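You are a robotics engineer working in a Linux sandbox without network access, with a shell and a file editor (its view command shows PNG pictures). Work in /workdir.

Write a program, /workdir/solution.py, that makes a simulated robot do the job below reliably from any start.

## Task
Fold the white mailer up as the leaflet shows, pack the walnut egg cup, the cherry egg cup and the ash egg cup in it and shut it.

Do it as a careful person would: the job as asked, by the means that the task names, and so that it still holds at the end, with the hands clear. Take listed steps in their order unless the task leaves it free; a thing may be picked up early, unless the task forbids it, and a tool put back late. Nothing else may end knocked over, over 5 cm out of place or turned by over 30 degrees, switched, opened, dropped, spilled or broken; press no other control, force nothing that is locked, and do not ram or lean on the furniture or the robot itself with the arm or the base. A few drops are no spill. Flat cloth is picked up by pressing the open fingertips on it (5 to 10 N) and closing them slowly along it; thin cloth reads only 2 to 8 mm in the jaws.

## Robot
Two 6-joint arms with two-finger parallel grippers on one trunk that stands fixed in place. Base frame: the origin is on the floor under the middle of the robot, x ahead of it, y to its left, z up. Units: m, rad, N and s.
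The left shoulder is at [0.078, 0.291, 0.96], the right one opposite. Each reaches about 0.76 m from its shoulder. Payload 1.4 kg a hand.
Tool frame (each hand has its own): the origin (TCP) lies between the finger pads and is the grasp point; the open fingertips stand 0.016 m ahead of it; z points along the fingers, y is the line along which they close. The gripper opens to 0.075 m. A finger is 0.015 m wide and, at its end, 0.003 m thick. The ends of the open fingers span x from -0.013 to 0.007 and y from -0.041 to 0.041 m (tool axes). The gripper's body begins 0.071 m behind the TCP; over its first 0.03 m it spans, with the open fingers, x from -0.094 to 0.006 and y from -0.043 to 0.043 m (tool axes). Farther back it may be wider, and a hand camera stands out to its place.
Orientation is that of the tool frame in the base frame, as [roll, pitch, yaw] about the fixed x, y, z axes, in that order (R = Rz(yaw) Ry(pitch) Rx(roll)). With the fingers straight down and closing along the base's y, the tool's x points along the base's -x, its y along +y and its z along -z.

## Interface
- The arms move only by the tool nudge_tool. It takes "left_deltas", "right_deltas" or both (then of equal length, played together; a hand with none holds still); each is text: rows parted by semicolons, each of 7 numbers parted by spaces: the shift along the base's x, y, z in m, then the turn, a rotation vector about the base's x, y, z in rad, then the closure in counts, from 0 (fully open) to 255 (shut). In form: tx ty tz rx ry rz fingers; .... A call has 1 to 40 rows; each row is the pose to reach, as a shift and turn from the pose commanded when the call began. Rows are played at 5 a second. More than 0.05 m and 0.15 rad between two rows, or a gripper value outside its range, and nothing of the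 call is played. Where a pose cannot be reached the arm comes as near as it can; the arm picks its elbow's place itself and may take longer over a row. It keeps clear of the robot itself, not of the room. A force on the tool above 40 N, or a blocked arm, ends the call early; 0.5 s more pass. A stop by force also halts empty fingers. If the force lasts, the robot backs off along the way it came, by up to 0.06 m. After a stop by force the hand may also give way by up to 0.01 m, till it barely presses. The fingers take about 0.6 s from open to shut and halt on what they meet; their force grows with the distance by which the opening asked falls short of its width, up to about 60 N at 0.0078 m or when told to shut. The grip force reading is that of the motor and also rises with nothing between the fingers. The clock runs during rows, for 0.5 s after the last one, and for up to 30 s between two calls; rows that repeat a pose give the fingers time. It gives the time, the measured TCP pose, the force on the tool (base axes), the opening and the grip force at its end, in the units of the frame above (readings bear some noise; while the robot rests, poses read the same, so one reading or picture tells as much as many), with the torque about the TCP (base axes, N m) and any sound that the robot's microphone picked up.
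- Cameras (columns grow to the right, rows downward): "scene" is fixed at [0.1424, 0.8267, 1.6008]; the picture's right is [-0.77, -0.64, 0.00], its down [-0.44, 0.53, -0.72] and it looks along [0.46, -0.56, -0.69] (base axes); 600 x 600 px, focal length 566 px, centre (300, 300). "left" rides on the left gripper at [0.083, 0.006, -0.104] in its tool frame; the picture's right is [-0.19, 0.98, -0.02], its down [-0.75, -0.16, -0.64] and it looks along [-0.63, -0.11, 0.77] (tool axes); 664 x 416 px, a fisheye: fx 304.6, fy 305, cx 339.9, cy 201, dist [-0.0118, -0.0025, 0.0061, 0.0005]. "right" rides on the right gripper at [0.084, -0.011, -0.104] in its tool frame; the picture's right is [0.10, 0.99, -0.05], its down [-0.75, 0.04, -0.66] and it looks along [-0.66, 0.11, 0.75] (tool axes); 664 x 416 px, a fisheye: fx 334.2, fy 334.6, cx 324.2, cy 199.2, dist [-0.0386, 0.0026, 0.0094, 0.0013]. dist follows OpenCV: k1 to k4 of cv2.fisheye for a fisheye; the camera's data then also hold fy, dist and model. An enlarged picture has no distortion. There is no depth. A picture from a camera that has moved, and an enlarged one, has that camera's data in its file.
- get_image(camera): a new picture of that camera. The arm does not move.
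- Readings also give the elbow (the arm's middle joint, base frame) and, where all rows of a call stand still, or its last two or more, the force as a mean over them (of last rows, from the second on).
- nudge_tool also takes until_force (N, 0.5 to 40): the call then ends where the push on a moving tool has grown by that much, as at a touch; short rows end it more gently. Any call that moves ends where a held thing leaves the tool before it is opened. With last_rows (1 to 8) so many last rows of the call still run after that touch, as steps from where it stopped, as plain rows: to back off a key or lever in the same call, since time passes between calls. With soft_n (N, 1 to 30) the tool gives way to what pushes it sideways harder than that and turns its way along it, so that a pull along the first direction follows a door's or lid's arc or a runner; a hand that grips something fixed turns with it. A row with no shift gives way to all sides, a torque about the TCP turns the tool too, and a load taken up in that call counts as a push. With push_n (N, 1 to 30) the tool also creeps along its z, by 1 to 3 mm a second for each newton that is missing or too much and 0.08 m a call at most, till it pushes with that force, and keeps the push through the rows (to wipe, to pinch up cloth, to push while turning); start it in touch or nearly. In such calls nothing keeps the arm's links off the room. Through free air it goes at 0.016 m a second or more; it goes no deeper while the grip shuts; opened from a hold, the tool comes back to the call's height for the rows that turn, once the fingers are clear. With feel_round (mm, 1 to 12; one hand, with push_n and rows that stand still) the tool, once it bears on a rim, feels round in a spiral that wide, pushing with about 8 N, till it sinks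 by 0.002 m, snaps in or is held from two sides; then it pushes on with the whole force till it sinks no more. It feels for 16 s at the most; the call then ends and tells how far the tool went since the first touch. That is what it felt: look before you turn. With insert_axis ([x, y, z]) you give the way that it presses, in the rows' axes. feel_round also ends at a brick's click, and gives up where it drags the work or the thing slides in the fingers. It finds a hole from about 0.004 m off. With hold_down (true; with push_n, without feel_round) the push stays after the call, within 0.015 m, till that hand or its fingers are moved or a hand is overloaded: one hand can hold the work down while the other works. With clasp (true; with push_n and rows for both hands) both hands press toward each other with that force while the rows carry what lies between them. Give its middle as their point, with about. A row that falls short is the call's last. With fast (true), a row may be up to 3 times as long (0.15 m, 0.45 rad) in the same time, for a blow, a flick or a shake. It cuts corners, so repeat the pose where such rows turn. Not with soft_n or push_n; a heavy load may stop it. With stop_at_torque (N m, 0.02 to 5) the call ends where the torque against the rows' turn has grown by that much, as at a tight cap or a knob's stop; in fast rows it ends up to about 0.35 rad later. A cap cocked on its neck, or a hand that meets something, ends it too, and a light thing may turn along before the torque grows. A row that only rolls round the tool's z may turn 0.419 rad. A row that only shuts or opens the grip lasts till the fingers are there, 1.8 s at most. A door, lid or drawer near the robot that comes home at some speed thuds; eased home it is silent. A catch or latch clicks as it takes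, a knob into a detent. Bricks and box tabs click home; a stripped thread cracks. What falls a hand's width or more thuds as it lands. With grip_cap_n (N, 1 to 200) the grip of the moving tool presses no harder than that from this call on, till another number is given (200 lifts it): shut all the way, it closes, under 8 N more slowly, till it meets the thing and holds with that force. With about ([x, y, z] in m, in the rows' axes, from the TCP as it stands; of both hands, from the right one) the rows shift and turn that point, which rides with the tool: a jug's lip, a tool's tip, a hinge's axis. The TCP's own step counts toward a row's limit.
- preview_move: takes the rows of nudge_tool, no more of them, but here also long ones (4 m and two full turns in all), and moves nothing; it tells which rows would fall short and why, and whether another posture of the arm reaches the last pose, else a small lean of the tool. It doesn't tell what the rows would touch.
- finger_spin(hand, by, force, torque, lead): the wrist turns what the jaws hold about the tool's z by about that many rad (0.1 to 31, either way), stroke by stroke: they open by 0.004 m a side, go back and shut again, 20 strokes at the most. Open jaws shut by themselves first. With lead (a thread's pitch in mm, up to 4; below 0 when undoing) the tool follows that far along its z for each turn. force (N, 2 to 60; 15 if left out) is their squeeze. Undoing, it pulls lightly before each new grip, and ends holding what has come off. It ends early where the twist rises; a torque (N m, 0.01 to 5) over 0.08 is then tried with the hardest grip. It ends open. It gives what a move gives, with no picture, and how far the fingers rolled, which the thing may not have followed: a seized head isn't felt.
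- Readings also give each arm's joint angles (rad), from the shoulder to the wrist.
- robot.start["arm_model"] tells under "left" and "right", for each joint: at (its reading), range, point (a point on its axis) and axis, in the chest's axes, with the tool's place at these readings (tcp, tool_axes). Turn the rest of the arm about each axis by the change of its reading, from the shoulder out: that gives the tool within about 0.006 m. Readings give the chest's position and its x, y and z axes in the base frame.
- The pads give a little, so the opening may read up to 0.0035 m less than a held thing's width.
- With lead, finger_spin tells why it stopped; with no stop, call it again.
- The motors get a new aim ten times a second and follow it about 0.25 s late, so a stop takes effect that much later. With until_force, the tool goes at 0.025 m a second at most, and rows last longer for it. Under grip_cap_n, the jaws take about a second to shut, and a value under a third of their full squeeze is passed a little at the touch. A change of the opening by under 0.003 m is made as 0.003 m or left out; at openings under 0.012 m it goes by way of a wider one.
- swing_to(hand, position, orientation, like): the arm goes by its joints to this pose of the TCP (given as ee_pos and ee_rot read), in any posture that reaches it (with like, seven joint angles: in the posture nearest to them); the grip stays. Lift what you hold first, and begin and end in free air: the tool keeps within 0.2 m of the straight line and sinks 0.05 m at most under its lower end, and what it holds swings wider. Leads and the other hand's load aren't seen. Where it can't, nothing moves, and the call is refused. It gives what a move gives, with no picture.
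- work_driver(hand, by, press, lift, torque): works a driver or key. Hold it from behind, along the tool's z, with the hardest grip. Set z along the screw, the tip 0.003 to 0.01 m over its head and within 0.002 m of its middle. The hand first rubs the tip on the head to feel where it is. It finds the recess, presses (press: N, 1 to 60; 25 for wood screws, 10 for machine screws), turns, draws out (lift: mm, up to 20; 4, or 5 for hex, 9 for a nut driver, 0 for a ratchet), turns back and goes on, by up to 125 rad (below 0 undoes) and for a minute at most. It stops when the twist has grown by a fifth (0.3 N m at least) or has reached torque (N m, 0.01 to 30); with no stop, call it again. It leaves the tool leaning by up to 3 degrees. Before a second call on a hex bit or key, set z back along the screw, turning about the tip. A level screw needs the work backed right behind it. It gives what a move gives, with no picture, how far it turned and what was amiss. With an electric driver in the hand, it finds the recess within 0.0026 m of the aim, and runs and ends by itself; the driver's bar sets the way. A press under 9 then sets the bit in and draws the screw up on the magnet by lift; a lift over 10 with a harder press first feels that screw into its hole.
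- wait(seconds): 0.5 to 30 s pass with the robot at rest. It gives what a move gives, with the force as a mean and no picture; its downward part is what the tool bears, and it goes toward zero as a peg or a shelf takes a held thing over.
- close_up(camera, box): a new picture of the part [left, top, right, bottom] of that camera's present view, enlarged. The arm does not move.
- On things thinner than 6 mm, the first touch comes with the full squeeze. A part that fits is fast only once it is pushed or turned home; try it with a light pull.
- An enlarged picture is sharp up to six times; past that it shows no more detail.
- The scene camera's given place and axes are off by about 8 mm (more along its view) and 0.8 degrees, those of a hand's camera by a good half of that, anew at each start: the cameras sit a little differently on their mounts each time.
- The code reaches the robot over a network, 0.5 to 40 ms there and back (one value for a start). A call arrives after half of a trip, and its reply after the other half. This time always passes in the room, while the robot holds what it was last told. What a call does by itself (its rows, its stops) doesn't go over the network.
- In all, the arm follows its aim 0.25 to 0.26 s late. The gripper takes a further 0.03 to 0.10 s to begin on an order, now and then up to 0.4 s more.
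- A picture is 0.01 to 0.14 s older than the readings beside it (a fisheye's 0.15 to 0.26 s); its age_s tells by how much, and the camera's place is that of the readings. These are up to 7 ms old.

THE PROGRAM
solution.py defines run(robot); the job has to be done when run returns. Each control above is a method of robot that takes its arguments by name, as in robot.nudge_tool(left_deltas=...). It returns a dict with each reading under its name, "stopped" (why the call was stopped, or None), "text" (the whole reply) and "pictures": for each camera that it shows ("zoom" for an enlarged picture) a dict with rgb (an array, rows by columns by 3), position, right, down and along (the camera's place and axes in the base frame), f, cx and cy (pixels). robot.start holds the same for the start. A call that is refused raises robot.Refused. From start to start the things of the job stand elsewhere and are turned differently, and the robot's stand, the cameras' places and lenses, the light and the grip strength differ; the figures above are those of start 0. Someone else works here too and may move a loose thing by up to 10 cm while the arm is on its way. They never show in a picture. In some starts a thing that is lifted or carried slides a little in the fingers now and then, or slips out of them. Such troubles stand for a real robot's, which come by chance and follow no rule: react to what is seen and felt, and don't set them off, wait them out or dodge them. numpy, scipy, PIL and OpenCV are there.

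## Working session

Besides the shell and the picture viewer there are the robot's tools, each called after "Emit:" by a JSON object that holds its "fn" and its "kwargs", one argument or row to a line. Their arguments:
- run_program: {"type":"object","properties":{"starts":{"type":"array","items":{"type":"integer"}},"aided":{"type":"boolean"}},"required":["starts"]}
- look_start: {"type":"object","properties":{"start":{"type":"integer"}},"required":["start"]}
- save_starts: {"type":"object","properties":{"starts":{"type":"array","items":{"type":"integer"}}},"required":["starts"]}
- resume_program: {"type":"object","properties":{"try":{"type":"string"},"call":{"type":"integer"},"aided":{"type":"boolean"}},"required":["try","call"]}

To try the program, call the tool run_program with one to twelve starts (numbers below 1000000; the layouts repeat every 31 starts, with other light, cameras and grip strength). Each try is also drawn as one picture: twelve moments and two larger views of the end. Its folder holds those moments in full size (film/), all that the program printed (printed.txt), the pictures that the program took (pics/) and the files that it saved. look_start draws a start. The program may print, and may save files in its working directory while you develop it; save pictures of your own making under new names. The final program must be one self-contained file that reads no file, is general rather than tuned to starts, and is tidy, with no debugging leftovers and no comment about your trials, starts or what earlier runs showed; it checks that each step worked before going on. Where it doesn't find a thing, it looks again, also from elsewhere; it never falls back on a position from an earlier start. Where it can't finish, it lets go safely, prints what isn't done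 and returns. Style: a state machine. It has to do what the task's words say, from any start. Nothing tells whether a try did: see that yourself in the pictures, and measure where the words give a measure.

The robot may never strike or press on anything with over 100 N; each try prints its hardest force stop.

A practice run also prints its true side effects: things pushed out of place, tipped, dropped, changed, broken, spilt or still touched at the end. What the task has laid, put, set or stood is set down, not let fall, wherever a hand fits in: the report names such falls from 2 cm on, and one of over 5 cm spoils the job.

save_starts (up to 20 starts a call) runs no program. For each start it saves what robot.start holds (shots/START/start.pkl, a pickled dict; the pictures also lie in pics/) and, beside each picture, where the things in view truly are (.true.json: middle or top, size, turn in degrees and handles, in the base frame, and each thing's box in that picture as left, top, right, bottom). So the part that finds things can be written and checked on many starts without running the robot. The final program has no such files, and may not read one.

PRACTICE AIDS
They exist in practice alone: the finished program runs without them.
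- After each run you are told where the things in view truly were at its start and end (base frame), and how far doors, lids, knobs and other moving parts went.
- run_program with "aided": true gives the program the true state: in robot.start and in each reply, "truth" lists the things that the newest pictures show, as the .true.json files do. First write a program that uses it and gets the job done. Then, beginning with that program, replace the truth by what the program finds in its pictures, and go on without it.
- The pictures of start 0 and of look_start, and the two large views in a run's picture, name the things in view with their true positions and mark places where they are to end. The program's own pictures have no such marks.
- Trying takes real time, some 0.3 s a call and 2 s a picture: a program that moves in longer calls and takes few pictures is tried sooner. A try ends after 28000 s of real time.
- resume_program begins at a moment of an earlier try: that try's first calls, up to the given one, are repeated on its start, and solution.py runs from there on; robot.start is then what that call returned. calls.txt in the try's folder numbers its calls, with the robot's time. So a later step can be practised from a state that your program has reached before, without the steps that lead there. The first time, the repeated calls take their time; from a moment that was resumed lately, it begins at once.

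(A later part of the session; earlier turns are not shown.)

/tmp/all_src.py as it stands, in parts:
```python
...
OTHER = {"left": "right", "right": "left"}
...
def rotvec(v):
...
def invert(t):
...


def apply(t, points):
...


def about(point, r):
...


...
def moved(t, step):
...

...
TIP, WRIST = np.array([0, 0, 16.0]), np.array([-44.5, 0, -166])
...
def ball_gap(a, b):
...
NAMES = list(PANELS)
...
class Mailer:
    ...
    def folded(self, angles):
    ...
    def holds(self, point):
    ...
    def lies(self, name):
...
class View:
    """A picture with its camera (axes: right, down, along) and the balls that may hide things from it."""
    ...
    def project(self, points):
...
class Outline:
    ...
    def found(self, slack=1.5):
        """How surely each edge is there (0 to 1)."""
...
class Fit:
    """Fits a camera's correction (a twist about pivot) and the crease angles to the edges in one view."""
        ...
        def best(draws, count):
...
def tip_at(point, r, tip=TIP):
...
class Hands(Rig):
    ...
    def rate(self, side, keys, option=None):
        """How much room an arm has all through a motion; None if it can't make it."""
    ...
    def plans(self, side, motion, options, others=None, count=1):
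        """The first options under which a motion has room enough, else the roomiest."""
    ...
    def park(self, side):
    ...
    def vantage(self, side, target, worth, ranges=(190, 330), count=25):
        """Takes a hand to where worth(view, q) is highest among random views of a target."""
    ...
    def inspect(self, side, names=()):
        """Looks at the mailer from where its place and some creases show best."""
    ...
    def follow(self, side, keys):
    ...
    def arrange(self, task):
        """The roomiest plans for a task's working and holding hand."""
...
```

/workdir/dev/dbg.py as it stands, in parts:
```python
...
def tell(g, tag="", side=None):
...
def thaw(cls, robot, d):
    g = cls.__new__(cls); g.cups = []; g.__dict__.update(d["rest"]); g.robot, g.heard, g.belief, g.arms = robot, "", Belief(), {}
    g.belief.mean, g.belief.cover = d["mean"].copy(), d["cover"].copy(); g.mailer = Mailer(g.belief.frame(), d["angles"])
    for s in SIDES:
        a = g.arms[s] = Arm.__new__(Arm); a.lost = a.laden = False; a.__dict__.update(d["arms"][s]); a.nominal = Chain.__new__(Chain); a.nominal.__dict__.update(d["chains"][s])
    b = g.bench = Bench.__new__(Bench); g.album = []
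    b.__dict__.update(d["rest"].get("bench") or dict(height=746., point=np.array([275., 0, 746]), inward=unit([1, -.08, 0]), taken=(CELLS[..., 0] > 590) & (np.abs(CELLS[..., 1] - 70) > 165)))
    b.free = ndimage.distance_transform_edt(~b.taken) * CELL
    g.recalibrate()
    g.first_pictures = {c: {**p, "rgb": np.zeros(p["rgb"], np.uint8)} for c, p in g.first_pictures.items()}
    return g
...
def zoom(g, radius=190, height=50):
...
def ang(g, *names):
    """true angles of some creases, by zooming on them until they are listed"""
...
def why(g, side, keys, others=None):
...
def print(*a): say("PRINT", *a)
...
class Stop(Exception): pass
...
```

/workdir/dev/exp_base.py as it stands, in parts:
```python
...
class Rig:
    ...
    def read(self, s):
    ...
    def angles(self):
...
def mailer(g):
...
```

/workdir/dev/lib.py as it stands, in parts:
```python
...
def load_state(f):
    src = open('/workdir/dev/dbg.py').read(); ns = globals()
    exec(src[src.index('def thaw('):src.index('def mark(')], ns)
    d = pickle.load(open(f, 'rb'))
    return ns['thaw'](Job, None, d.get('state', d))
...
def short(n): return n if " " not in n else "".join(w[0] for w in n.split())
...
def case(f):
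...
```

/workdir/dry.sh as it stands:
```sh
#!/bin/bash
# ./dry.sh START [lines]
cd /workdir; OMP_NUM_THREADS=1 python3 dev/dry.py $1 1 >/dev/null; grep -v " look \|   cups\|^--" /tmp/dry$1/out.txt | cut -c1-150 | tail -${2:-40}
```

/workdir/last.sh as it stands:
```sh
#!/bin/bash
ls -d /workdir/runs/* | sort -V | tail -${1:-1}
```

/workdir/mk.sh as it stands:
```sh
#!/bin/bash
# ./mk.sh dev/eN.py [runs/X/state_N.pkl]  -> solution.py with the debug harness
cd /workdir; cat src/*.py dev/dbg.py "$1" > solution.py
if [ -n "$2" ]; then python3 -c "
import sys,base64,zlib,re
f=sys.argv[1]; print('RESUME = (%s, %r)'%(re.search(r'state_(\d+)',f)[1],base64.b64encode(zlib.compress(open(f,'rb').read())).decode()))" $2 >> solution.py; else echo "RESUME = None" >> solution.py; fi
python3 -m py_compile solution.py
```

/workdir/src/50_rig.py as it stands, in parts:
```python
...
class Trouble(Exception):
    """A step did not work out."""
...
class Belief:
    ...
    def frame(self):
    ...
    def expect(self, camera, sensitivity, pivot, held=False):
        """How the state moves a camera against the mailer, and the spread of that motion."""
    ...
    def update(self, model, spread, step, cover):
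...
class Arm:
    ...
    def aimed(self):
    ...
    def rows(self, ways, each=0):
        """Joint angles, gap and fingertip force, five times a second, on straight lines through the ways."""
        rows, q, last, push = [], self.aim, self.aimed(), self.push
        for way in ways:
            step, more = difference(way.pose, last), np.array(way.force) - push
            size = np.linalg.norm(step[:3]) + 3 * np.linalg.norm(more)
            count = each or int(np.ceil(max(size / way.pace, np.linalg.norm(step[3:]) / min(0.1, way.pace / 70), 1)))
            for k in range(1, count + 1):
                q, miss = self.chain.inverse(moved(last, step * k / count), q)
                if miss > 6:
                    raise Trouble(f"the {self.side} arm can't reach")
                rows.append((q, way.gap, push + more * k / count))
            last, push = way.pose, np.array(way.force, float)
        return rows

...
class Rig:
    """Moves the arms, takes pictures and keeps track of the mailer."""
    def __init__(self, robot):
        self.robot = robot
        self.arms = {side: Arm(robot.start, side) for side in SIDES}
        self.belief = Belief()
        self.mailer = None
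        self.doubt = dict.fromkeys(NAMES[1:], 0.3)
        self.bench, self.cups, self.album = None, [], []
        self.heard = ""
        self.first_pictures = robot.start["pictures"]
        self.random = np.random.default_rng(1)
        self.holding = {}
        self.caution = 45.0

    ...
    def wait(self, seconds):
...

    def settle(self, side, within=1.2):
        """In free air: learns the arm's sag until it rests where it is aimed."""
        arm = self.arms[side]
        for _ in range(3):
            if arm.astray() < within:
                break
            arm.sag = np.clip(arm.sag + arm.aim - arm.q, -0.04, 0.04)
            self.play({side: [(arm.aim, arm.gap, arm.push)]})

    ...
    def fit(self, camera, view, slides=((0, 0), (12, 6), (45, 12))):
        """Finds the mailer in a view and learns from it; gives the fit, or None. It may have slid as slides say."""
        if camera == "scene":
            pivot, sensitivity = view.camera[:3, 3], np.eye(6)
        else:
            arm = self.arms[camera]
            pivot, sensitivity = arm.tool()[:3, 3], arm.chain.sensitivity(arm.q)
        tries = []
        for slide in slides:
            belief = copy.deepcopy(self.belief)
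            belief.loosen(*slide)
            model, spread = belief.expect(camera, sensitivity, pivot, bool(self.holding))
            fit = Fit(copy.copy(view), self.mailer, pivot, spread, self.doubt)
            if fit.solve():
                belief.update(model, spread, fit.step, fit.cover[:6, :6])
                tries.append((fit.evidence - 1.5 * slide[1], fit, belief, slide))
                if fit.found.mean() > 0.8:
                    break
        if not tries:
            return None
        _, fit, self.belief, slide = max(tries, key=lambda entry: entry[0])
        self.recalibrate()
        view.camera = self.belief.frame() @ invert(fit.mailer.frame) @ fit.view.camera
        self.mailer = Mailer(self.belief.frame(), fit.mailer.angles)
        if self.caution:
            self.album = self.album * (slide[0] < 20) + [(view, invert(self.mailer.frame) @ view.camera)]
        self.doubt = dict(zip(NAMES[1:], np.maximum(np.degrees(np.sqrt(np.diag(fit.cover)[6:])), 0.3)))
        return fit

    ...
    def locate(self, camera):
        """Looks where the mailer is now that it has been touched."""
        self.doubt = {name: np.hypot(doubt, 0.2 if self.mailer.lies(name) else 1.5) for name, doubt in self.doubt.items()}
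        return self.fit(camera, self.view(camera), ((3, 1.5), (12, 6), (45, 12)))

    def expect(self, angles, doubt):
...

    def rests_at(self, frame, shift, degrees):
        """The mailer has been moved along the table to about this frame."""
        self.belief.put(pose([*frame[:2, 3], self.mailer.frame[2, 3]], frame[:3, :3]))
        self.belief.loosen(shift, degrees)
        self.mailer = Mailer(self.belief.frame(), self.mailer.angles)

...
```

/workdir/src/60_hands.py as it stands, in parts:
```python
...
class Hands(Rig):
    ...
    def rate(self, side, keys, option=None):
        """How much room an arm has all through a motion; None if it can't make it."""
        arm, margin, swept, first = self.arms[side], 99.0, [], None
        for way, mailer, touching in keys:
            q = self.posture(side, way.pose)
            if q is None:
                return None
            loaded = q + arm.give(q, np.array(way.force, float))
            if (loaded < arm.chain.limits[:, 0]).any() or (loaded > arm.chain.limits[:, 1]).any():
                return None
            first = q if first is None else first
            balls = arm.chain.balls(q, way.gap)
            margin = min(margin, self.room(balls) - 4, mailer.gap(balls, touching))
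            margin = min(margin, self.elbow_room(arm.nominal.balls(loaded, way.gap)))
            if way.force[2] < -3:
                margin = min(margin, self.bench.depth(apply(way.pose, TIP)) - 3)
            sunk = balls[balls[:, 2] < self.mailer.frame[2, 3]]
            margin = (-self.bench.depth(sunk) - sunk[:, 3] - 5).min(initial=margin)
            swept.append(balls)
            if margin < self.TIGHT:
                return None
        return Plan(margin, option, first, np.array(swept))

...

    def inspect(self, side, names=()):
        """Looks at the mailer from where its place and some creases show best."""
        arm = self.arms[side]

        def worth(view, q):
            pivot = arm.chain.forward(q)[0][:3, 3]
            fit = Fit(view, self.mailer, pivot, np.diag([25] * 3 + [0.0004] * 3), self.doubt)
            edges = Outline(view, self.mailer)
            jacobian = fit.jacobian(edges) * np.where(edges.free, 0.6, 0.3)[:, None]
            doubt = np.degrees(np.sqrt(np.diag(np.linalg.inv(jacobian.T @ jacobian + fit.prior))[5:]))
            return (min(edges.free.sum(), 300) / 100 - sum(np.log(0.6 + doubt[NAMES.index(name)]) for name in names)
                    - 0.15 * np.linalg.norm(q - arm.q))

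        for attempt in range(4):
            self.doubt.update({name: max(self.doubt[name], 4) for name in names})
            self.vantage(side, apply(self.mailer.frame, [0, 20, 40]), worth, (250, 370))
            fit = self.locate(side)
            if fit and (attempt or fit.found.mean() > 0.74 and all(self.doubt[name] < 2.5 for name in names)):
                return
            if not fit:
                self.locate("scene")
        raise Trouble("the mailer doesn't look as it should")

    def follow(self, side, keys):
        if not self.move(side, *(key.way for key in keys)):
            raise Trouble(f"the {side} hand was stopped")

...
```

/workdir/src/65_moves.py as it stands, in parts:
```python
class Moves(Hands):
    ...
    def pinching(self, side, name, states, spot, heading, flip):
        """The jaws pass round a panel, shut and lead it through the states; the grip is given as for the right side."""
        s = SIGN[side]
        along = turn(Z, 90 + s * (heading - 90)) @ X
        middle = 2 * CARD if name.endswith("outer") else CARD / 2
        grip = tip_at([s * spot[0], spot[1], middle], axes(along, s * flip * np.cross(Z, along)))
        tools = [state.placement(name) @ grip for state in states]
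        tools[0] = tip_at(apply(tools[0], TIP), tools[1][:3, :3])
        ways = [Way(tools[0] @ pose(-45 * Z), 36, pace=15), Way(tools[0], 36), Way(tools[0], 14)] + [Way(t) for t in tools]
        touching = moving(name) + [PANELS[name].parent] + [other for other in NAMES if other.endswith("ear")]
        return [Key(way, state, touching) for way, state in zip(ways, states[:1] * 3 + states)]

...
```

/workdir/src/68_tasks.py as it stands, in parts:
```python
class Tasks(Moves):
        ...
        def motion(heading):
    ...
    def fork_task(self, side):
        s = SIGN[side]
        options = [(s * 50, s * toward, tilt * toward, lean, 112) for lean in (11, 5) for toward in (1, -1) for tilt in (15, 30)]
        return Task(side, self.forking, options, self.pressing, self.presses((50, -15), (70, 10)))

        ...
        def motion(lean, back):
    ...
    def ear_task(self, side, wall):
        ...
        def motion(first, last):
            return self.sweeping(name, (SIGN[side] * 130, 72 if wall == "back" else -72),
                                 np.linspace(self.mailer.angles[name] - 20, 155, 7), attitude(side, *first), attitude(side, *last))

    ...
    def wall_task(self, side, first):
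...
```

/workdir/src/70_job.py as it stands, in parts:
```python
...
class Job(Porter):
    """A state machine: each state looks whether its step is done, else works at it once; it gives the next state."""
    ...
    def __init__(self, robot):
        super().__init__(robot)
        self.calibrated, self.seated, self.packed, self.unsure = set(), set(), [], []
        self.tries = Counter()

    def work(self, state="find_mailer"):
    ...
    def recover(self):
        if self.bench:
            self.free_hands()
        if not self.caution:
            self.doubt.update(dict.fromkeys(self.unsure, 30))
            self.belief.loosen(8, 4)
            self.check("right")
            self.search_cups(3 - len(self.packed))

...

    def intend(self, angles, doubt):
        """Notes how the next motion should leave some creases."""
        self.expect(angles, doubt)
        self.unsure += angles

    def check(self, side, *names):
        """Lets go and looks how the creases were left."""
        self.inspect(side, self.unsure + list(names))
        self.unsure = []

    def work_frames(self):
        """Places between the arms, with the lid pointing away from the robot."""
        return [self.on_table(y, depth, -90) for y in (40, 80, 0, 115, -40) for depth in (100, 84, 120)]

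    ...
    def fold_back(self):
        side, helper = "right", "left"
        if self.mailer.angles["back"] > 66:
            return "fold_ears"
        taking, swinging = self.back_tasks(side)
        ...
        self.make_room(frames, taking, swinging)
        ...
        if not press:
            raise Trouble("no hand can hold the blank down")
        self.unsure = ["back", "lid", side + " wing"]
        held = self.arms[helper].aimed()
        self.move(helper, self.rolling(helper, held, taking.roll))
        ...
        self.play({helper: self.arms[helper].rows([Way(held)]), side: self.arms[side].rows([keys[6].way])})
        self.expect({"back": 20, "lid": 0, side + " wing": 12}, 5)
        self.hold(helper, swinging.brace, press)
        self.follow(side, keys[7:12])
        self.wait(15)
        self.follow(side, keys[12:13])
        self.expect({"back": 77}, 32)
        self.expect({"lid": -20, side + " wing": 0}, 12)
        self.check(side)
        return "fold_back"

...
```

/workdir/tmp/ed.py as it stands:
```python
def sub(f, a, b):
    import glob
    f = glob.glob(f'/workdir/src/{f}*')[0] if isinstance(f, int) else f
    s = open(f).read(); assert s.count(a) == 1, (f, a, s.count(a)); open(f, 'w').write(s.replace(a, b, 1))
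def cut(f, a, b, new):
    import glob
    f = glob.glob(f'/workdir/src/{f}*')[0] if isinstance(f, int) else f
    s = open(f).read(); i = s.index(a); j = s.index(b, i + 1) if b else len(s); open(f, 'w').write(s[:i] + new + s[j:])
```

```bash
cd /workdir && cat > log.sh <<'E'
#!/bin/bash
# ./log.sh RUNDIR_GLOB [from_state] [lines]: compact log
cd /workdir; f=$(ls -d runs/$1 | tail -1)/out.txt; sed -n "/${2:-.}/,\$p" $f | grep -v "   cups" | awk '/ look /{ if (NF<=11 && $4 !~ /FAILED|^0\.[0-6]/ && $0 !~ /,-?[0-9.]+  [a-z]/) next } {print}' | sed -E 's/ est=\[[^]]*\],[-0-9.]+//; s/ [0-9.]+s box=/ /; s/ 7[0-9][0-9]\]/]/g; s/\[ +/[/g; s/  +/ /g; s/ look//' | cut -c1-${4:-150} | head -${3:-60}
E
chmod +x log.sh; ./log.sh 053_start10 search_cups 110
```

```text
 search_cups [[395, -281], [401, -76], [495, -88]] true [393 -276 ] [496 -89] [403 -73] edge 290,-4.0 24s
=== MARK clear_cups t=0 real=116 call 42
 move_cup -> [415.6 -398.8] true [416 -398 ] [496 -89] [403 -73] 19s
-- clear_cups 56
 move_cup -> [497.1 -398.8] true [416 -398 ] [501 -396 ] [403 -73] 25s
-- clear_cups 69
 move_cup -> [329.2 -400. ] true [416 -398 ] [501 -396 ] [330 -398 ] 22s
-- clear_cups 83
=== MARK fold_front t=0 real=182 call 83
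 best_place 11 (388,140,-94) 0s
 drag_plans 11 (506,136,32)->(432,123,-25) [((-103, 185), 15), ((-112, -72), 30)] 0s
[93] r 0.94x433 [443 126],-18,0 
 best_place -3 None 0s
 drag_plans 6 (444,124,-19)->(415,125,-48) [((-103, 185), 15), ((0, -72), 15)] 0s
 best_place -3 None 0s
 drag_plans 10 (415,131,-43)->(388,140,-94) [((-112, 82), 15), ((112, -72), 15)] 0s
[126] r 0.98x381 [395 144],-89,0 front=1/3
-- fold_front 126
[136] r 0.92x380 [395 144],-89,0 front=49/50
-- fold_front 136
[154] r 0.95x337 [395 144],-89,0 front=90/89 lfe=-14/-8~5 rfe=?/-12
-- fold_front 154
=== MARK fold_back t=0 real=427 call 154
 best_place 10 (336,170,-110) 1s
[161] r 0.96x221 [395 144],-89,0 lfe=-14/-8~5 rfe=-14/-13
 carry right (336,170,-110) 25s
[165] r 0.95x337 [335 168],-111,0 lfe=-14/-14
[170] l 0.96x359 [335 168],-111,0 rfe=-14/-15
[186] l 0.92x436 [335 168],-111,5 back=6/10 lid=8/6 rw=16/14~2
[193] r 0.78x360 [331 169],-112,0 back=?/80 lid=?/-4 rw=-7/14
-- fold_back 193
=== MARK fold_ears t=0 real=583 call 193
 best_place 12 (393,40,-90) 0s
[200] r 0.76x235 [331 169],-112,0 back=79/79 lid=-21/-3 rw=-7/13
 carry right (393,40,-90) 38s
[205] r 0.77x482 [399 34],-90,0 front=89/97 back=77/78 lid=-22/-22 lbe=?/-2 rw=-7/-5
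[210] r 0.79x236 [399 34],-90,0 front=89/93
[214] l 0.90x424 [407 32],-90,0 front=74/76~3 back=74/75 lbe=-1/-0 rw=-7/-7
[220] l 0.89x424 [407 32],-91,0 front=74/74 lfe=96/96 lw=1/2
-- fold_ears 220
[231] l 0.90x487 [407 32],-91,0 back=69/69 lbe=93/93
-- fold_ears 231
[237] l 0.90x415 [409 33],-91,0 rfe=-13/-13
[242] r 0.86x429 [408 34],-90,0 front=76/78
[248] r 0.89x429 [408 34],-90,0 front=76/76 rfe=90/92
-- fold_ears 248
 best_place 10 (377,40,-90) 0s
[255] r 0.84x181 [408 34],-90,0 
 carry right (377,40,-90) 18s
[259] r 0.90x445 [382 38],-90,0 rfe=90/90
 best_place -3 None 0s
PRINT fold_ears: the arms have no room
[262] r 0.87x471 [382 38],-90,0 rw=-7/-9
 search_cups [[499, -396], [327, -399], [413, -398]] true [416 -398 ] [501 -396 ] [330 -398 ] edge 290,-4.0 6s
-- fold_ears 266
 best_place -3 None 0s
PRINT fold_ears: there is no place for the next fold
[269] r 0.90x455 [382 38],-90,0 rfe=90/92 rw=-7/-7
 search_cups [[329, -400], [503, -399], [419, -401]] true [416 -398 ] [501 -396 ] [330 -398 ] edge 290,-4.0 6s
-- fold_ears 272
 best_place -3 None 0s
PRINT fold_ears: there is no place for the next fold
[276] r 0.93x466 [382 38],-90,0 lfe=96/94
 search_cups [[417, -401], [329, -401], [503, -400]] true [416 -398 ] [501 -396 ] [330 -398 ] edge 290,-4.0 4s
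-- fold_ears 278
 best_place -3 None 0s
PRINT fold_ears: there is no place for the next fold
 search_cups [[415, -399], [328, -400], [499, -398]] true [416 -398 ] [501 -396 ] [330 -398 ] edge 290,-4.0 3s
-- fold_ears 284
 best_place -3 None 0s
PRINT fold_ears: there is no place for the next fold
[287] r 0.90x461 [382 38],-90,0 tuck=0/2
 search_cups [[413, -401], [498, -400], [326, -402]] true [416 -398 ] [501 -396 ] [330 -398 ] edge 290,-4.0 3s
-- fold_ears 289
[294] l 0.90x381 [382 38],-90,0 lfe=96/96
[307] r 0.92x521 [384 38],-90,0 rbe=93/95
-- fold_ears 307
=== MARK fold_walls t=0 real=1053 call 307
[312] l 0.89x390 [384 37],-90,0 tuck=?/-0
[317] l 0.91x491 [381 34],-90,0 front=91/91
-- fold_walls 317
[321] l 0.92x435 [381 34],-90,0 lid=-23/-24 rbe=93/93
[325] r 0.87x304 [383 33],-88,0 back=70/71 lbe=89/90~3
 !! 333 stopped in row 4 (right hand): the held thing left the tool; the commanded pose is now the measured one
[355] r 0.86x455 [406 35],-94,0 front=88/88 back=69/69 lfe=95/94 lbe=93/92 rt=-0/29~14 ri=-0/33~17
[357] r 0.78x546 [406 35],-94,0 ro=0/4 rt=-0/32~11 ri=-0/9~10
-- fold_walls 357
[361] l 0.84x496 [406 35],-94,0 rfe=90/90 ro=0/3 rt=-0/26~7 ri=-0/5~8
[366] r 0.84x280 [407 34],-94,0 back=72/72 lbe=90/90~3 rt=-0/26~8 ri=-0/5~8
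[393] r FAILED [429 12],-80,0 front=73/89~4 lbe=78/90~4 rfe=73/90~2 ro=1/50~22 rt=0/35~22 ri=-0/35~22
[394] s FAILED [429 12],-80,0 front=73/89~5 lbe=78/90~4 rfe=73/90~3 ro=1/50~22 rt=0/35~22 ri=-0/35~22
[396] r FAILED [429 12],-80,0 front=73/89~5 lbe=78/90~4 rfe=73/90~3 ro=1/50~22 rt=0/35~22 ri=-0/35~22
[397] s FAILED [429 12],-80,0 front=73/89~5 lbe=78/90~4 rfe=73/90~3 ro=1/50~22 rt=0/35~22 ri=-0/35~22
[399] r 0.81x261 [429 12],-80,0 front=73/72 lbe=78/90~5 rfe=73/75 ro=1/4~3 rt=0/34~22 ri=-0/35~22
-- fold_walls 399
[405] l 0.84x356 [429 12],-80,0 front=73/74 lbe=78/79 lw=1/0~2
[410] l 0.84x436 [426 11],-81,0 front=91/91 rt=?/30~18 ri=?/32~18
-- fold_walls 410
[415] l 0.83x540 [426 11],-81,0 rfe=74/73 rt=?/25~12 ri=?/27~13
[421] r 0.73x292 [427 19],-81,0 back=74/75 lbe=92/90~3 lw=1/4 rbe=91/93 rt=0/24~9 ri=-0/25~9
[449] r FAILED [456 -8],-66,0 front=73/91~4 lid=-25/-25 lbe=78/90~4 lw=1/4~2 ro=1/50~22 rt=0/35~22 ri=0/35~22
[450] s FAILED [456 -8],-66,0 front=73/91~5 lbe=78/90~4 lw=1/4~3 ro=1/50~22 rt=0/35~22 ri=0/35~22
[452] r FAILED [456 -8],-66,0 front=73/91~5 lbe=78/90~4 lw=1/4~3 ro=1/50~22 rt=0/35~22 ri=0/35~22
[453] s FAILED [456 -8],-66,0 front=73/91~5 lbe=78/90~4 lw=1/4~3 ro=1/50~22 rt=0/35~22 ri=0/35~22
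[455] r FAILED [456 -8],-66,0 front=73/91~5 lbe=78/90~5 lw=1/4~4 ro=1/50~22 rt=0/35~22 ri=0/35~22
[456] s FAILED [456 -8],-66,0 front=73/91~5 lbe=78/90~5 lw=1/4~4 ro=1/50~22 rt=0/35~22 ri=0/35~22
[458] r 0.84x120 [456 -8],-66,0 front=73/91~6 back=74/73 lbe=78/90~5 lw=1/4~4 ro=1/3~4 rt=0/35~15 ri=0/36~16
-- fold_walls 458
 best_place 11 (393,40,-90) 0s
[463] r 0.88x325 [456 -8],-66,0 front=73/74 lbe=78/87~4 lw=?/1 rt=0/35~15 ri=0/36~16
```

```bash
cd /workdir && python3 tmp/mont.py tmp/m.png 2 0.9 runs/053_start4/v{138l,144r}.jpg; sed -n '143,147p' runs/053_start4/calls.txt | cut -c1-300
```

```text
143 364.8 s nudge_tool
144 364.8 s get_image
145 373.5 s nudge_tool
146 377.4 s nudge_tool
147 379.6 s nudge_tool
```

View /workdir/tmp/m.png

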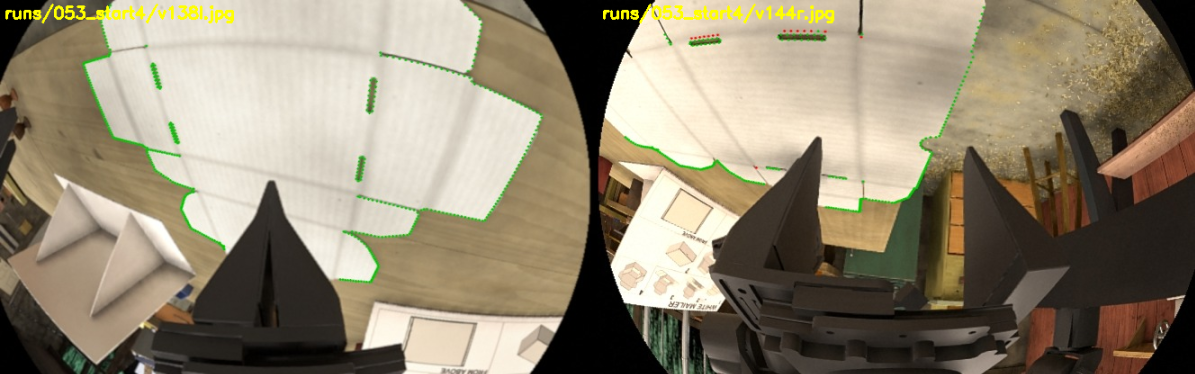

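```bash
cd /workdir && python3 tmp/mont.py tmp/m.png 2 0.9 runs/053_start10/v{321l,325r}.jpg; cat > tmp/h1.py <<'E'
exec(open('/workdir/dev/lib.py').read())
g = load_state('runs/053_start10/state_266.pkl'); t = g.ear_task('right', 'back')
for o in t.options: print(o, why(g, 'right', t.motion(*o)))
print(why(g, 'left', t.brace('left', *t.holds[0])))
for w in g.plans('right', t.motion, t.options, count=3): print(w.margin, [round(ball_gap(np.vstack(w.swept), np.vstack(g.rate('left', t.brace('left', *h)).swept))) for h in t.holds if g.rate('left', t.brace('left', *h))])
g = load_state('runs/053_start10/state_317.pkl'); t = g.wall_task('right', True); a = g.arrange(t); print(a.margin, a.work.option, a.held.option)
for k in t.brace('left', *a.held.option): print(apply(invert(g.mailer.frame) @ k.way.pose, TIP), (invert(g.mailer.frame) @ k.way.pose)[:3, 2], k.way.gap, k.way.force)
g = load_state('runs/053_start4/state_149.pkl'); t = g.fork_task('right'); a = g.arrange(t); print(a.margin, a.work.option, [x.mount[:3, 3] for x in g.arms.values()])
E
python3 tmp/h1.py
```

```text
((25, 52, 118), (75, 40, 95)) card 17, table 13, table 30, card 38, card 36, card 17, card 13, card 18
((25, 52, 118), (55, 36, 95)) card 17, table 13, table 30, card 38, card 36, card 22, card 20, card 17
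((15, 42, 100), (40, 33, 95)) things 14, things 9, card 34, card 38, card 36, card 25, card 25, card 16
plat 68, card 47, card 43, card 41, card 41, card 41
15.437388907310748 (20,) ('left back ear', {'back': 90, 'left back ear': 90}, (122, 93), 225, 1, 8)
[-86.97   8.69  77.1 ] [ 0.    0.71 -0.71] 36 (0, 0, 0)
[-86.97  40.51  45.28] [ 0.    0.71 -0.71] 36 (0, 0, 0)
[-86.97  40.51  45.28] [ 0.    0.71 -0.71] 14 (0, 0, 0)
[-86.97  40.51  45.28] [ 0.    0.71 -0.71] 0.0 (0, 0, 0)
[-88.4   25.    35.15] [ 0.    0.71 -0.71] 0.0 (0, 0, 0)
[-88.4   25.    35.15] [ 0.    0.71 -0.71] 0.0 [-0. -0. -8.]
6.0035020011604185 (50, 1, 30, 5, 112) [array([  81.66,    5.31, -100.8 ]), array([  77.36,   -9.18, -104.77])]
```

View /workdir/tmp/m.png

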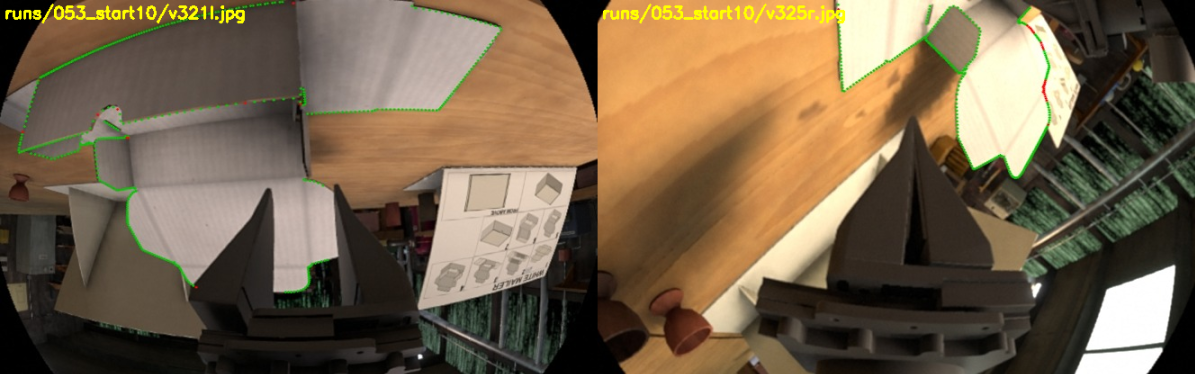

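```bash
cd /workdir && cat > tmp/e.py <<'E'
exec(open('/workdir/tmp/ed.py').read())
sub(50, 'rows, q, last, push = [], self.aim, self.aimed(), self.push', 'rows, q, last, gap, push = [], self.aim, self.aimed(), self.gap, self.push')
sub(50, '''            last, push = way.pose, np.array(way.force, float)
''', '''            rows += rows[-1:] * (4 if gap and not way.gap else 0)
            last, gap, push = way.pose, way.gap, np.array(way.force, float)
''')
sub(60, 'balls[:, 2] < self.mailer.frame[2, 3]]', 'balls[:, 2] < self.mailer.frame[2, 3] - 3]')
sub(68, '72 if wall == "back" else -72', '76 if wall == "back" else -72')
sub(68, 'for lean in (11, 5) for toward in (1, -1) for tilt in (15, 30)]', 'for lean in (11, 9) for toward in (1, -1) for tilt in (15, 30)]')
sub(68, 'lean, 112)', 'lean, 118)')
E
python3 tmp/e.py; cat >> dev/dbg.py <<'E'
def trace(*names, pics=()):
    _play = Rig.play
    def play(self, rows, **k):
        r = _play(self, rows, **k); play.n += 1
        for s in rows: tell(self, f"#{play.n} " + ang(self, *names), s)
        if play.n in pics: zoom(self, 230)
        return r
    play.n = 0; Rig.play = play
def once(name):
    f = getattr(Job, name)
    def g(self, *a, **k): f(self, *a, **k); raise Stop()
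    setattr(Job, name, g)
E
cat > dev/t.py <<'E'
trace("right outer", "back", pics=(3, 6, 7, 8, 9, 10)); once("fold_walls")
E
./mk.sh dev/t.py runs/053_start10/state_317.pkl && ./dry.sh - 30 | cut -c1-70
```

```text
[318] #1  l tip=[-87.    8.7  77.1] aim=[-87.    8.7  77.1] F=[0. 0. 0
[320] #2  l tip=[-88.4  25.   35.2] aim=[-88.4  25.   35.2] F=[0. 0. 0
[321] #3  r tip=[236.7   0.6  81.2] aim=[236.7   0.6  81.2] F=[0. 0. 0
[323] #4  r tip=[223.7   0.6  31.2] aim=[223.7   0.6  31.2] F=[0. 0. 0
[324] #5  l tip=[-95.3  25.   36.7] aim=[-95.3  25.   36.7] F=[0. 0. 0
[325] #6  r tip=[175.7   0.6  43.2] aim=[175.7   0.6  43.2] F=[0. 0. 0
[326] #7  l tip=[-88.4  25.   35.1] aim=[-88.4  25.   35.1] F=[0. 0. 0
[328] #8  r tip=[83.   0.6  8.1] aim=[83.   0.6  8.1] F=[0. 0. 0.] o=2
[329] #9  r tip=[83.   0.6  8.1] aim=[83.   0.6  8.1] F=[0. 0. 0.] o=1
[330] #10  r tip=[83.   0.6  8.1] aim=[83.   0.6  8.1] F=[0. 0. 0.] o=
[331] #11  r tip=[83.   0.6  8.1] aim=[83.   0.6  8.1] F=[0. 0. 0.] o=
[332] #12  l tip=[-88.4  -8.9  69.1] aim=[-88.4  -8.9  69.1] F=[0. 0. 
[334] #13  l tip=[-525.3 -132.   204.5] aim=[-525.3 -132.   204.5] F=[
[335] #14  r tip=[83.   0.6  8.1] aim=[83.   0.6  8.1] F=[0. 0. 0.] o=
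[336] #15  r tip=[83.   0.6  8.1] aim=[83.   0.6  8.1] F=[0. 0. 0.] o=
[337] #16  r tip=[83.   0.6  8.1] aim=[83.   0.6  8.1] F=[0. 0. 0.] o=
[338] #17  r tip=[83.   0.6  8.1] aim=[83.   0.6  8.1] F=[0. 0. 0.] o=
[339] #18  r tip=[83.   0.6  8.1] aim=[83.   0.6  8.1] F=[0. 0. 0.] o=
[340] #19  r tip=[83.   0.6  8.1] aim=[83.   0.6  8.1] F=[0. 0. 0.] o=
[341] #20  r tip=[83.   0.6  8.1] aim=[83.   0.6  8.1] F=[0. 0. 0.] o=
[342] #21  r tip=[83.   0.6  8.1] aim=[83.   0.6  8.1] F=[0. 0. 0.] o=
[343] #22  r tip=[83.   0.6  8.1] aim=[83.   0.6  8.1] F=[0. 0. 0.] o=
[344] #23  r tip=[83.   0.6  8.1] aim=[83.   0.6  8.1] F=[0. 0. 0.] o=
[345] #24  r tip=[83.   0.6  8.1] aim=[83.   0.6  8.1] F=[0. 0. 0.] o=
[346] #25  r tip=[83.   0.6  8.1] aim=[83.   0.6  8.1] F=[0. 0. 0.] o=
[347] #26  r tip=[83.   0.6  8.1] aim=[83.   0.6  8.1] F=[0. 0. 0.] o=
[348] #27  r tip=[ 83.  -26.7  83.2] aim=[ 83.  -26.7  83.2] F=[0. 0. 
[349] #28  r tip=[114.1 -14.2  92.3] aim=[114.1 -14.2  92.3] F=[0. 0. 
=== MARK end call 350
```

Emit:
{"fn": "resume_program", "kwargs": {
  "try": "053_start10",
  "call": 317,
  "aided": true
}}

```text
start 10: the program ran to its end; ended at 1042 s after 92 calls; force stops 0; side effects: none; picture: runs/054_start10/film.png
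truly, at the start (base frame, m): white mailer middle [0.507, 0.134, 0.75], turned 32.0 degrees; walnut egg cup middle [0.393, -0.276, 0.771], turned -59.0 degrees; white mailer inside top [0.505, 0.138, 0.751], turned 32.0 degrees; cherry egg cup middle [0.496, -0.089, 0.771], turned 157.0 degrees; ash egg cup middle [0.403, -0.073, 0.771], turned -144.0 degrees; white mailer left back ear middle [0.366, 0.145, 0.75], turned to 0.0 degrees (shut 90.0, open 0.0); white mailer left lid wing middle [0.329, 0.226, 0.75], turned to 0.0 degrees (shut 90.0, open 0.0); white mailer left inner wall middle [0.358, 0.041, 0.75], turned to 0.0 degrees (shut 90.0, open 0.0); white mailer left wall top middle [0.382, 0.056, 0.75], turned to 0.0 degrees (shut 90.0, open 0.0); white mailer left outer wall middle [0.407, 0.072, 0.75], turned to -0.0 degrees (shut 90.0, open 0.0); white mailer back wall middle [0.462, 0.207, 0.75], turned to -0.0 degrees (shut 90.0, open 0.0); white mailer lid middle [0.417, 0.278, 0.75], turned to -0.0 degrees (shut 90.0, open 0.0); white mailer left front ear middle [0.455, 0.003, 0.75], turned to -0.0 degrees (shut 90.0, open 0.0); white mailer tuck flap middle [0.374, 0.347, 0.75], turned to -0.0 degrees (shut 90.0, open 0.0); white mailer front wall middle [0.553, 0.062, 0.75], turned to 0.0 degrees (shut 90.0, open 0.0); white mailer right lid wing middle [0.503, 0.335, 0.75], turned to 0.0 degrees (shut 90.0, open 0.0)
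truly, at the end (base frame, m): white mailer middle [0.397, 0.017, 0.75], turned -79.0 degrees; cherry egg cup middle [0.501, -0.396, 0.771], turned -23.0 degrees; white mailer right inner wall middle [0.429, -0.156, 0.751], turned to -0.0 degrees (shut 90.0, open 0.0); white mailer right wall top middle [0.424, -0.128, 0.751], turned to -0.1 degrees (shut 90.0, open 0.0); white mailer right outer wall middle [0.419, -0.099, 0.75], turned to 0.7 degrees (shut 90.0, open 0.0); white mailer right back ear middle [0.455, -0.061, 0.783], turned to 92.5 degrees (shut 90.0, open 0.0); white mailer right lid wing middle [0.532, -0.062, 0.844], turned to -7.3 degrees (shut 90.0, open 0.0); white mailer right front ear middle [0.381, -0.081, 0.776], turned to 78.6 degrees (shut 90.0, open 0.0); sander leaflet middle [0.691, -0.233, 0.882], turned 86.0 degrees; white mailer back wall middle [0.463, 0.03, 0.776], turned to 71.1 degrees (shut 90.0, open 0.0); white mailer lid middle [0.509, 0.038, 0.844], turned to -23.4 degrees (shut 90.0, open 0.0); white mailer front wall middle [0.338, 0.006, 0.777], turned to 88.1 degrees (shut 90.0, open 0.0); white mailer tuck flap middle [0.563, 0.048, 0.904], turned to 0.1 degrees (shut 90.0, open 0.0); white mailer left back ear middle [0.422, 0.114, 0.782], turned to 85.5 degrees (shut 90.0, open 0.0); white mailer left front ear middle [0.348, 0.095, 0.776], turned to 95.8 degrees (shut 90.0, open 0.0); white mailer left lid wing middle [0.492, 0.139, 0.846], turned to 1.1 degrees (shut 90.0, open 0.0)
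truly, parts that move: white mailer left back ear turns from 90 (shut) to 0 (open) degrees: 0 at the start, -6.4 to 156.6 on the way, 85.5 at the end; white mailer left lid wing turns from 90 (shut) to 0 (open) degrees: 0 at the start, 0 to 1.2 on the way, 1.1 at the end; white mailer left inner wall turns from 90 (shut) to 0 (open) degrees: 0 at the start, 0 to 2.3 on the way, 1 at the end; white mailer left wall top turns from 90 (shut) to 0 (open) degrees: 0 at the start, 0 to 2.6 on the way, 1 at the end; white mailer left outer wall turns from 90 (shut) to 0 (open) degrees: -0 at the start, -0 to 5.8 on the way, 0.6 at the end; white mailer back wall turns from 90 (shut) to 0 (open) degrees: -0 at the start, -0.3 to 79.5 on the way, 71.1 at the end; white mailer lid turns from 90 (shut) to 0 (open) degrees: -0 at the start, -46.8 to 8.7 on the way, -23.4 at the end; white mailer left front ear turns from 90 (shut) to 0 (open) degrees: -0 at the start, -28.4 to 161.1 on the way, 95.8 at the end
```

```bash
cd /workdir && d=$(./last.sh); cut -c1-150 $d/out.txt | sed -E 's/ +/ /g' | awk 'NR<=15 || /!!|look|PRINT/'; python3 tmp/mont.py tmp/m.png 3 0.6 $d/z*.jpg
```

```text
-- fold_walls 317
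[321] #1 ro=? back=68 l tip=[-85.7 7.8 77.7] aim=[-87. 8.7 77.1] F=[2. 0. 0.] o=36 box=[381 34 750],-90,0 
[325] #2 ro=? back=68 l tip=[-85.8 7.7 77.7] aim=[-87. 8.7 77.1] F=[-1. -1. -1.] o=36 box=[381 34 750],-90,0 
[329] #3 ro=? back=68 l tip=[-88.6 8.6 76.2] aim=[-87. 8.7 77.1] F=[ 0. 1. -1.] o=36 box=[381 34 750],-90,0 
[334] #4 ro=? back=68 l tip=[-85.7 9.8 77.6] aim=[-87. 8.7 77.1] F=[-1. 0. 0.] o=36 box=[381 34 750],-90,0 
[335] look l 0.91x434 0.1s box=[381 34 750],-90,0 est=[381.2 35.3 750.5],-89.4 lid=-23/-24 rfe=90/90 rbe=93/93
[339] #5 ro=? back=71 l tip=[-84. 35.1 40.6] aim=[-88.4 25. 35.2] F=[-2. -0. 10.] o=1 box=[385 30 750],-88,0 back=71 lbe=90
[343] #6 ro=? back=71 r tip=[235.8 2.9 84.7] aim=[236.2 -0.8 81.2] F=[-1. -1. 1.] o=0 box=[385 30 750],-88,0 
[348] #7 ro=? back=71 r tip=[237.3 1.3 82.4] aim=[236.2 -0.8 81.2] F=[-0. 1. 0.] o=0 box=[385 30 750],-88,0 
[353] #8 ro=? back=71 r tip=[235.4 -2.7 80.7] aim=[236.2 -0.8 81.2] F=[-0. -1. 1.] o=0 box=[385 30 750],-88,0 
[358] #9 ro=? back=71 r tip=[236.5 -2.5 79.8] aim=[236.2 -0.8 81.2] F=[-0. -0. 0.] o=0 box=[385 30 750],-88,0 
[360] look r 0.85x308 0.5s box=[385 30 750],-88,0 est=[380.9 31. 750.6],-87.9 back=71/71 lbe=89/90~3
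[361] #10 ro=0 back=71 r tip=[222.8 -1.6 30.8] aim=[223.7 0.6 31.2] F=[ 0. -1. 0.] o=0 box=[385 30 750],-88,0 
[366] #11 ro=? back=70 l tip=[-93.6 38.5 41.8] aim=[-97.8 27.6 36.2] F=[0. 1. 0.] o=1 box=[427 12 753],-62,3 lbe=60
[367] #12 ro=0 back=70 r tip=[175.9 -0.9 42.9] aim=[175.7 0.6 43.2] F=[ 1. 0. -1.] o=0 box=[427 12 753],-62,3 
[407] look r 0.87x286 2.4s box=[397 17 750],-79,0 est=[394.4 14.6 750.7],-79.4 front=88/88 rfe=79/80 ro=1/4~2 rt=-0/35~22 ri=-0/35~22
[409] look r 0.82x369 0.5s box=[397 17 750],-79,0 est=[395.5 17.7 750.6],-79.3 ro=1/4 rt=-0/29~15 ri=-0/17~14
```

View /workdir/tmp/m.png

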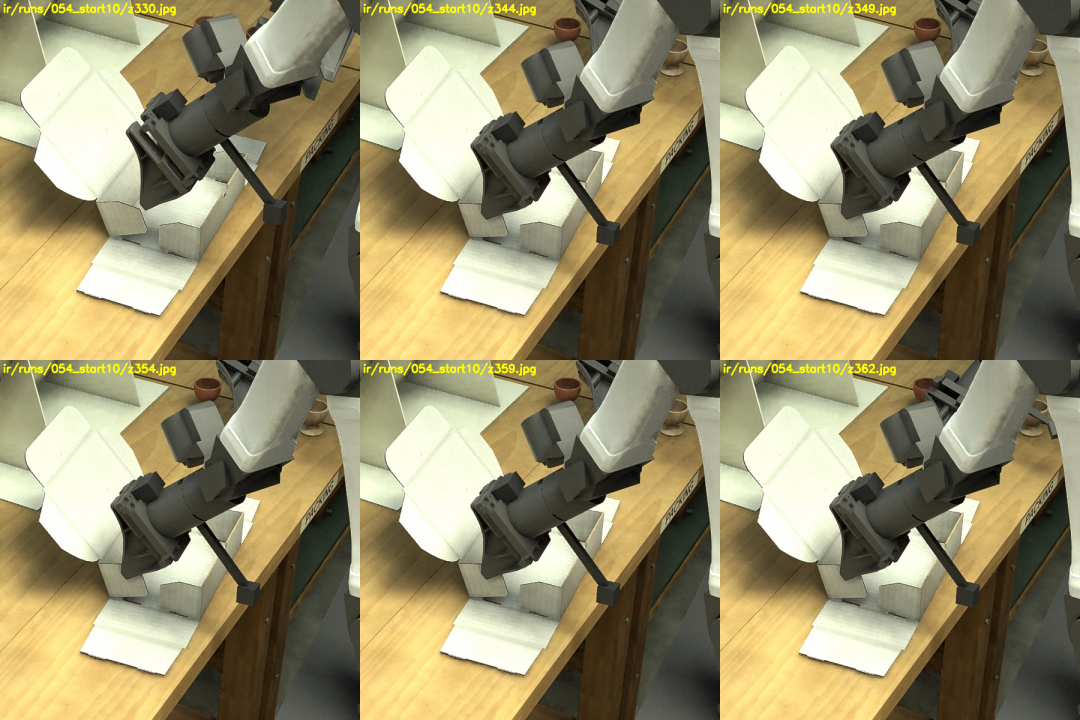

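```bash
cd /workdir && for r in 038 039 040 041; do grep -n "back ear\|clamping\|def hold\|held" runs/${r}_start13/solution.py | tail -3 | cut -c1-260; done | sort -u | tail -6; grep -h "rolled\|held" runs/03[6-9]*/out.txt runs/04[0-3]*/out.txt | cut -c1-170 | tail -8
```

```text
1047:            if ball_gap(self.arms[side].balls(), held.swept) < 25:
1049:            self.hold(helper, held)
1182:for _s in SIDES: LONG.update({_s + " front ear": _s + " front ear", _s + " back ear": _s + " back ear", _s + " outer": _s + " outer wall", _s + " top": _s + " wall top", _s + " inner": _s + " inner wall", _s + " wing": _s + " lid wing"})
[233] rolled l tip=[-97.5  27.5  37.6] aim=[-96.5  28.5  36.6] F=[0. 0. 0.] o=1 box=[392 104 766],-90,11  lo=10
   !! 247 stopped in row 2 (right hand): the held thing left the tool; the commanded pose is now the measured one
[275] rolled r tip=[95.  -3.2 20.1] aim=[92.8 -0.  23.8] F=[-1.  2. -0.] o=6 box=[386  98 763],-93,10 
=== MARK rolled call 281
   !! 282 stopped in row 3 (left hand): the held thing left the tool; the commanded pose is now the measured one
```

```bash
cd /workdir && cat > tmp/e.py <<'E'
exec(open('/workdir/tmp/ed.py').read())
sub(65, "tools[0] = tip_at(apply(tools[0], TIP), tools[1][:3, :3])", "tools[0] = about(apply(tools[0], TIP), rotvec(np.cross(tools[0][:3, 1], tools[1][:3, 1]))) @ tools[0]")
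sub(50, '''within=1.2):
        """In free air: learns the arm's sag until it rests where it is aimed."""
        arm = self.arms[side]
        for _ in range(3):''', '''within=2.2):
        """In free air: learns the arm's sag until it rests where it is aimed."""
        arm = self.arms[side]
        for _ in range(2):''')
sub(50, "arm.sag + arm.aim - arm.q,", "arm.sag + 0.8 * (arm.aim - arm.q),")
sub(50, '''        self.doubt = dict.fromkeys(NAMES[1:], 0.3)
''', '''        self.doubt, self.before = dict.fromkeys(NAMES[1:], 0.3), {}
''')
sub(50, '''        for slide in slides:
            belief''', '''        for slide, undone in itertools.product(slides, [{}, self.before] if self.before else [{}]):
            belief''')
sub(50, "fit = Fit(copy.copy(view), self.mailer, pivot, spread, self.doubt)", "fit = Fit(copy.copy(view), self.mailer.folded(undone), pivot, spread, self.doubt | dict.fromkeys(undone, 5))")
sub(50, "if fit.found.mean() > 0.8:", "if fit.found.mean() > 0.84 and not self.before:")
sub(50, '''    def rests_at(''', '''    def intend(self, angles, doubt):
        """Notes how the next motion should leave some creases, and how they are if it fails."""
        self.before = {name: self.mailer.angles[name] for name in angles} | self.before
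        self.expect(angles, doubt)

    def rests_at(''')
sub(50, '''        return self.fit(camera, self.view(camera), ((3, 1.5), (12, 6), (45, 12)))
''', '''        view = self.view(camera, self.enlarged() if camera == "scene" else None)
        return self.fit(camera, view, ((3, 1.5), (12, 6), (45, 12)))

    def enlarged(self):
        """The part of the scene camera's picture that should show the mailer."""
        view, middle = View(self.first_pictures["scene"]), apply(self.mailer.frame, [0, 50, 30])
        view.camera = moved(view.given, self.belief["scene"])
        half = view.focal[0] * 290 / np.linalg.norm(middle - view.camera[:3, 3])
        centre = np.clip(view.project(middle), half, len(view.rgb) - half)
        return self.robot.close_up(camera="scene", box=[int(v) for v in (*(centre - half), *(centre + half))])["pictures"]["zoom"]
''')
cut(60, '        for attempt in range(4):\n            self.doubt.update', '    def follow(', '''        for attempt, clear in enumerate((0.83, 0.78, 0.74, 0.7, 0.6)):
            loose = [name for name in NAMES[1:] if not self.mailer.lies(name)]
            self.doubt.update({name: max(self.doubt[name], min(4 * attempt, 9)) for name in loose})
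            self.doubt.update({name: max(self.doubt[name], 4) for name in names})
            self.vantage(side, apply(self.mailer.frame, [0, 20, 40]), worth, (250, 370))
            fit = self.locate(side)
            if fit and fit.found.mean() > clear and all(self.doubt[name] < 2.5 + attempt for name in names):
                self.before = {}
                return
            if not fit:
                self.park(OTHER[side])
                self.locate("scene")
        raise Trouble("the mailer doesn't look as it should")

''')
sub(60, '''    def inspect(self, side, names=()):
        """Looks at the mailer from where its place and some creases show best."""
        arm = self.arms[side]
''', '''    def inspect(self, side, *names):
        """Lets go and looks at the mailer from where its place and some creases show best."""
        arm, names = self.arms[side], [name for name in (*names, *self.before) if not name.endswith(("top", "inner"))]
''')
cut(70, '    def intend(', '    def work_frames(', '')
s = open('src/70_job.py').read().replace('self.check(', 'self.inspect('); open('src/70_job.py', 'w').write(s)
sub(70, "self.packed, self.unsure = set(), set(), [], []", "self.packed = set(), set(), []")
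sub(70, "dict.fromkeys(self.unsure, 30)", "dict.fromkeys(self.before, 30)")
sub(70, '''        self.unsure = ["back", "lid", side + " wing"]
''', '')
sub(70, 'self.expect({"back": 20, "lid": 0, side + " wing": 12}, 5)', 'self.intend({"back": 12, "lid": 4, side + " wing": 14}, 5)')
sub(70, '''        self.follow(side, keys[7:12])
        self.wait(15)
        self.follow(side, keys[12:13])
        self.expect({"back": 77}, 32)
        self.expect({"lid": -20, side + " wing": 0}, 12)
''', '''        self.expect({"back": 77}, 25)
        self.expect({"lid": -20, side + " wing": -5}, 9)
        self.follow(side, keys[7:12])
        self.wait(15)
        self.follow(side, keys[12:13])
''')
sub('/workdir/dev/dbg.py', 'g.cups = []; g.__dict__', 'g.cups = []; g.before = {}; g.__dict__')
E
python3 tmp/e.py; cat > tmp/h2.py <<'E'
exec(open('/workdir/dev/lib.py').read()); import time
W = {'right outer': 0, 'right top': 0, 'right inner': 0}
for n, b in (('193r', {'back': 0, 'lid': 0, 'right wing': 0}), ('355r', W), ('393r', W), ('394s', W), ('396r', W), ('449r', W), ('450s', W), ('452r', W), ('455r', W)):
  out = n
  for esc in (0, 4, 8):
    g, cam, v, true, box = case(f'runs/053_start10/v{n}.pkl'); g.before = b
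    g.doubt.update({k: max(g.doubt[k], esc) for k in NAMES[1:] if not g.mailer.lies(k)}); t0 = time.time()
    f = g.fit(cam, v, ((3, 1.5), (12, 6), (45, 12)))
    out += f" | {f.found.mean():.2f} d={np.linalg.norm(g.mailer.frame[:2,3]-np.array(box['centre'][:2])*1000):.0f} " + " ".join(f"{short(k)}={a:.0f}/{g.mailer.angles[k]:.0f}" for k, a in true.items() if abs(a - g.mailer.angles[k]) > 5) if f else " | FAIL"
    out += f" {time.time()-t0:.0f}s"
  print(out)
E
OMP_NUM_THREADS=1 python3 tmp/h2.py
```

```text
193r | 0.78 d=5 rw=-7/14 5s | 0.83 d=5  5s | 0.78 d=5 rw=-7/13 6s
355r | 0.91 d=9  3s | 0.91 d=9  4s | 0.91 d=3  10s
393r | FAIL 7s | FAIL 6s | 0.70 d=12  11s
394s | FAIL 7s | FAIL 7s | FAIL 11s
396r | 0.91 d=10 lbe=78/89 6s | 0.91 d=10 lbe=78/89 7s | 0.92 d=11 lbe=78/88 12s
449r | FAIL 7s | FAIL 8s | 0.79 d=18 rt=0/24 ri=0/26 12s
450s | FAIL 6s | FAIL 6s | FAIL 10s
452r | FAIL 7s | FAIL 7s | FAIL 12s
455r | FAIL 7s | FAIL 7s | FAIL 12s
```

```bash
cd /workdir && cat > dev/t.py <<'E'
Job.STEPS = {k: min(v, n) for (k, v), n in zip(Job.STEPS.items(), (3, 3, 6, 5, 3, 7, 5, 7, 3, 6, 2, 3))}
E
cp dev/t.py dev/short.py; ./mk.sh dev/short.py runs/053_start10/state_317.pkl && ./dry.sh - 4 | cut -c1-100
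```

```text
=== MARK shut t=0 real=8 call 479
=== MARK leave t=0 real=10 call 497
PRINT The mailer is folded, packed and shut.
=== MARK end call 498
```

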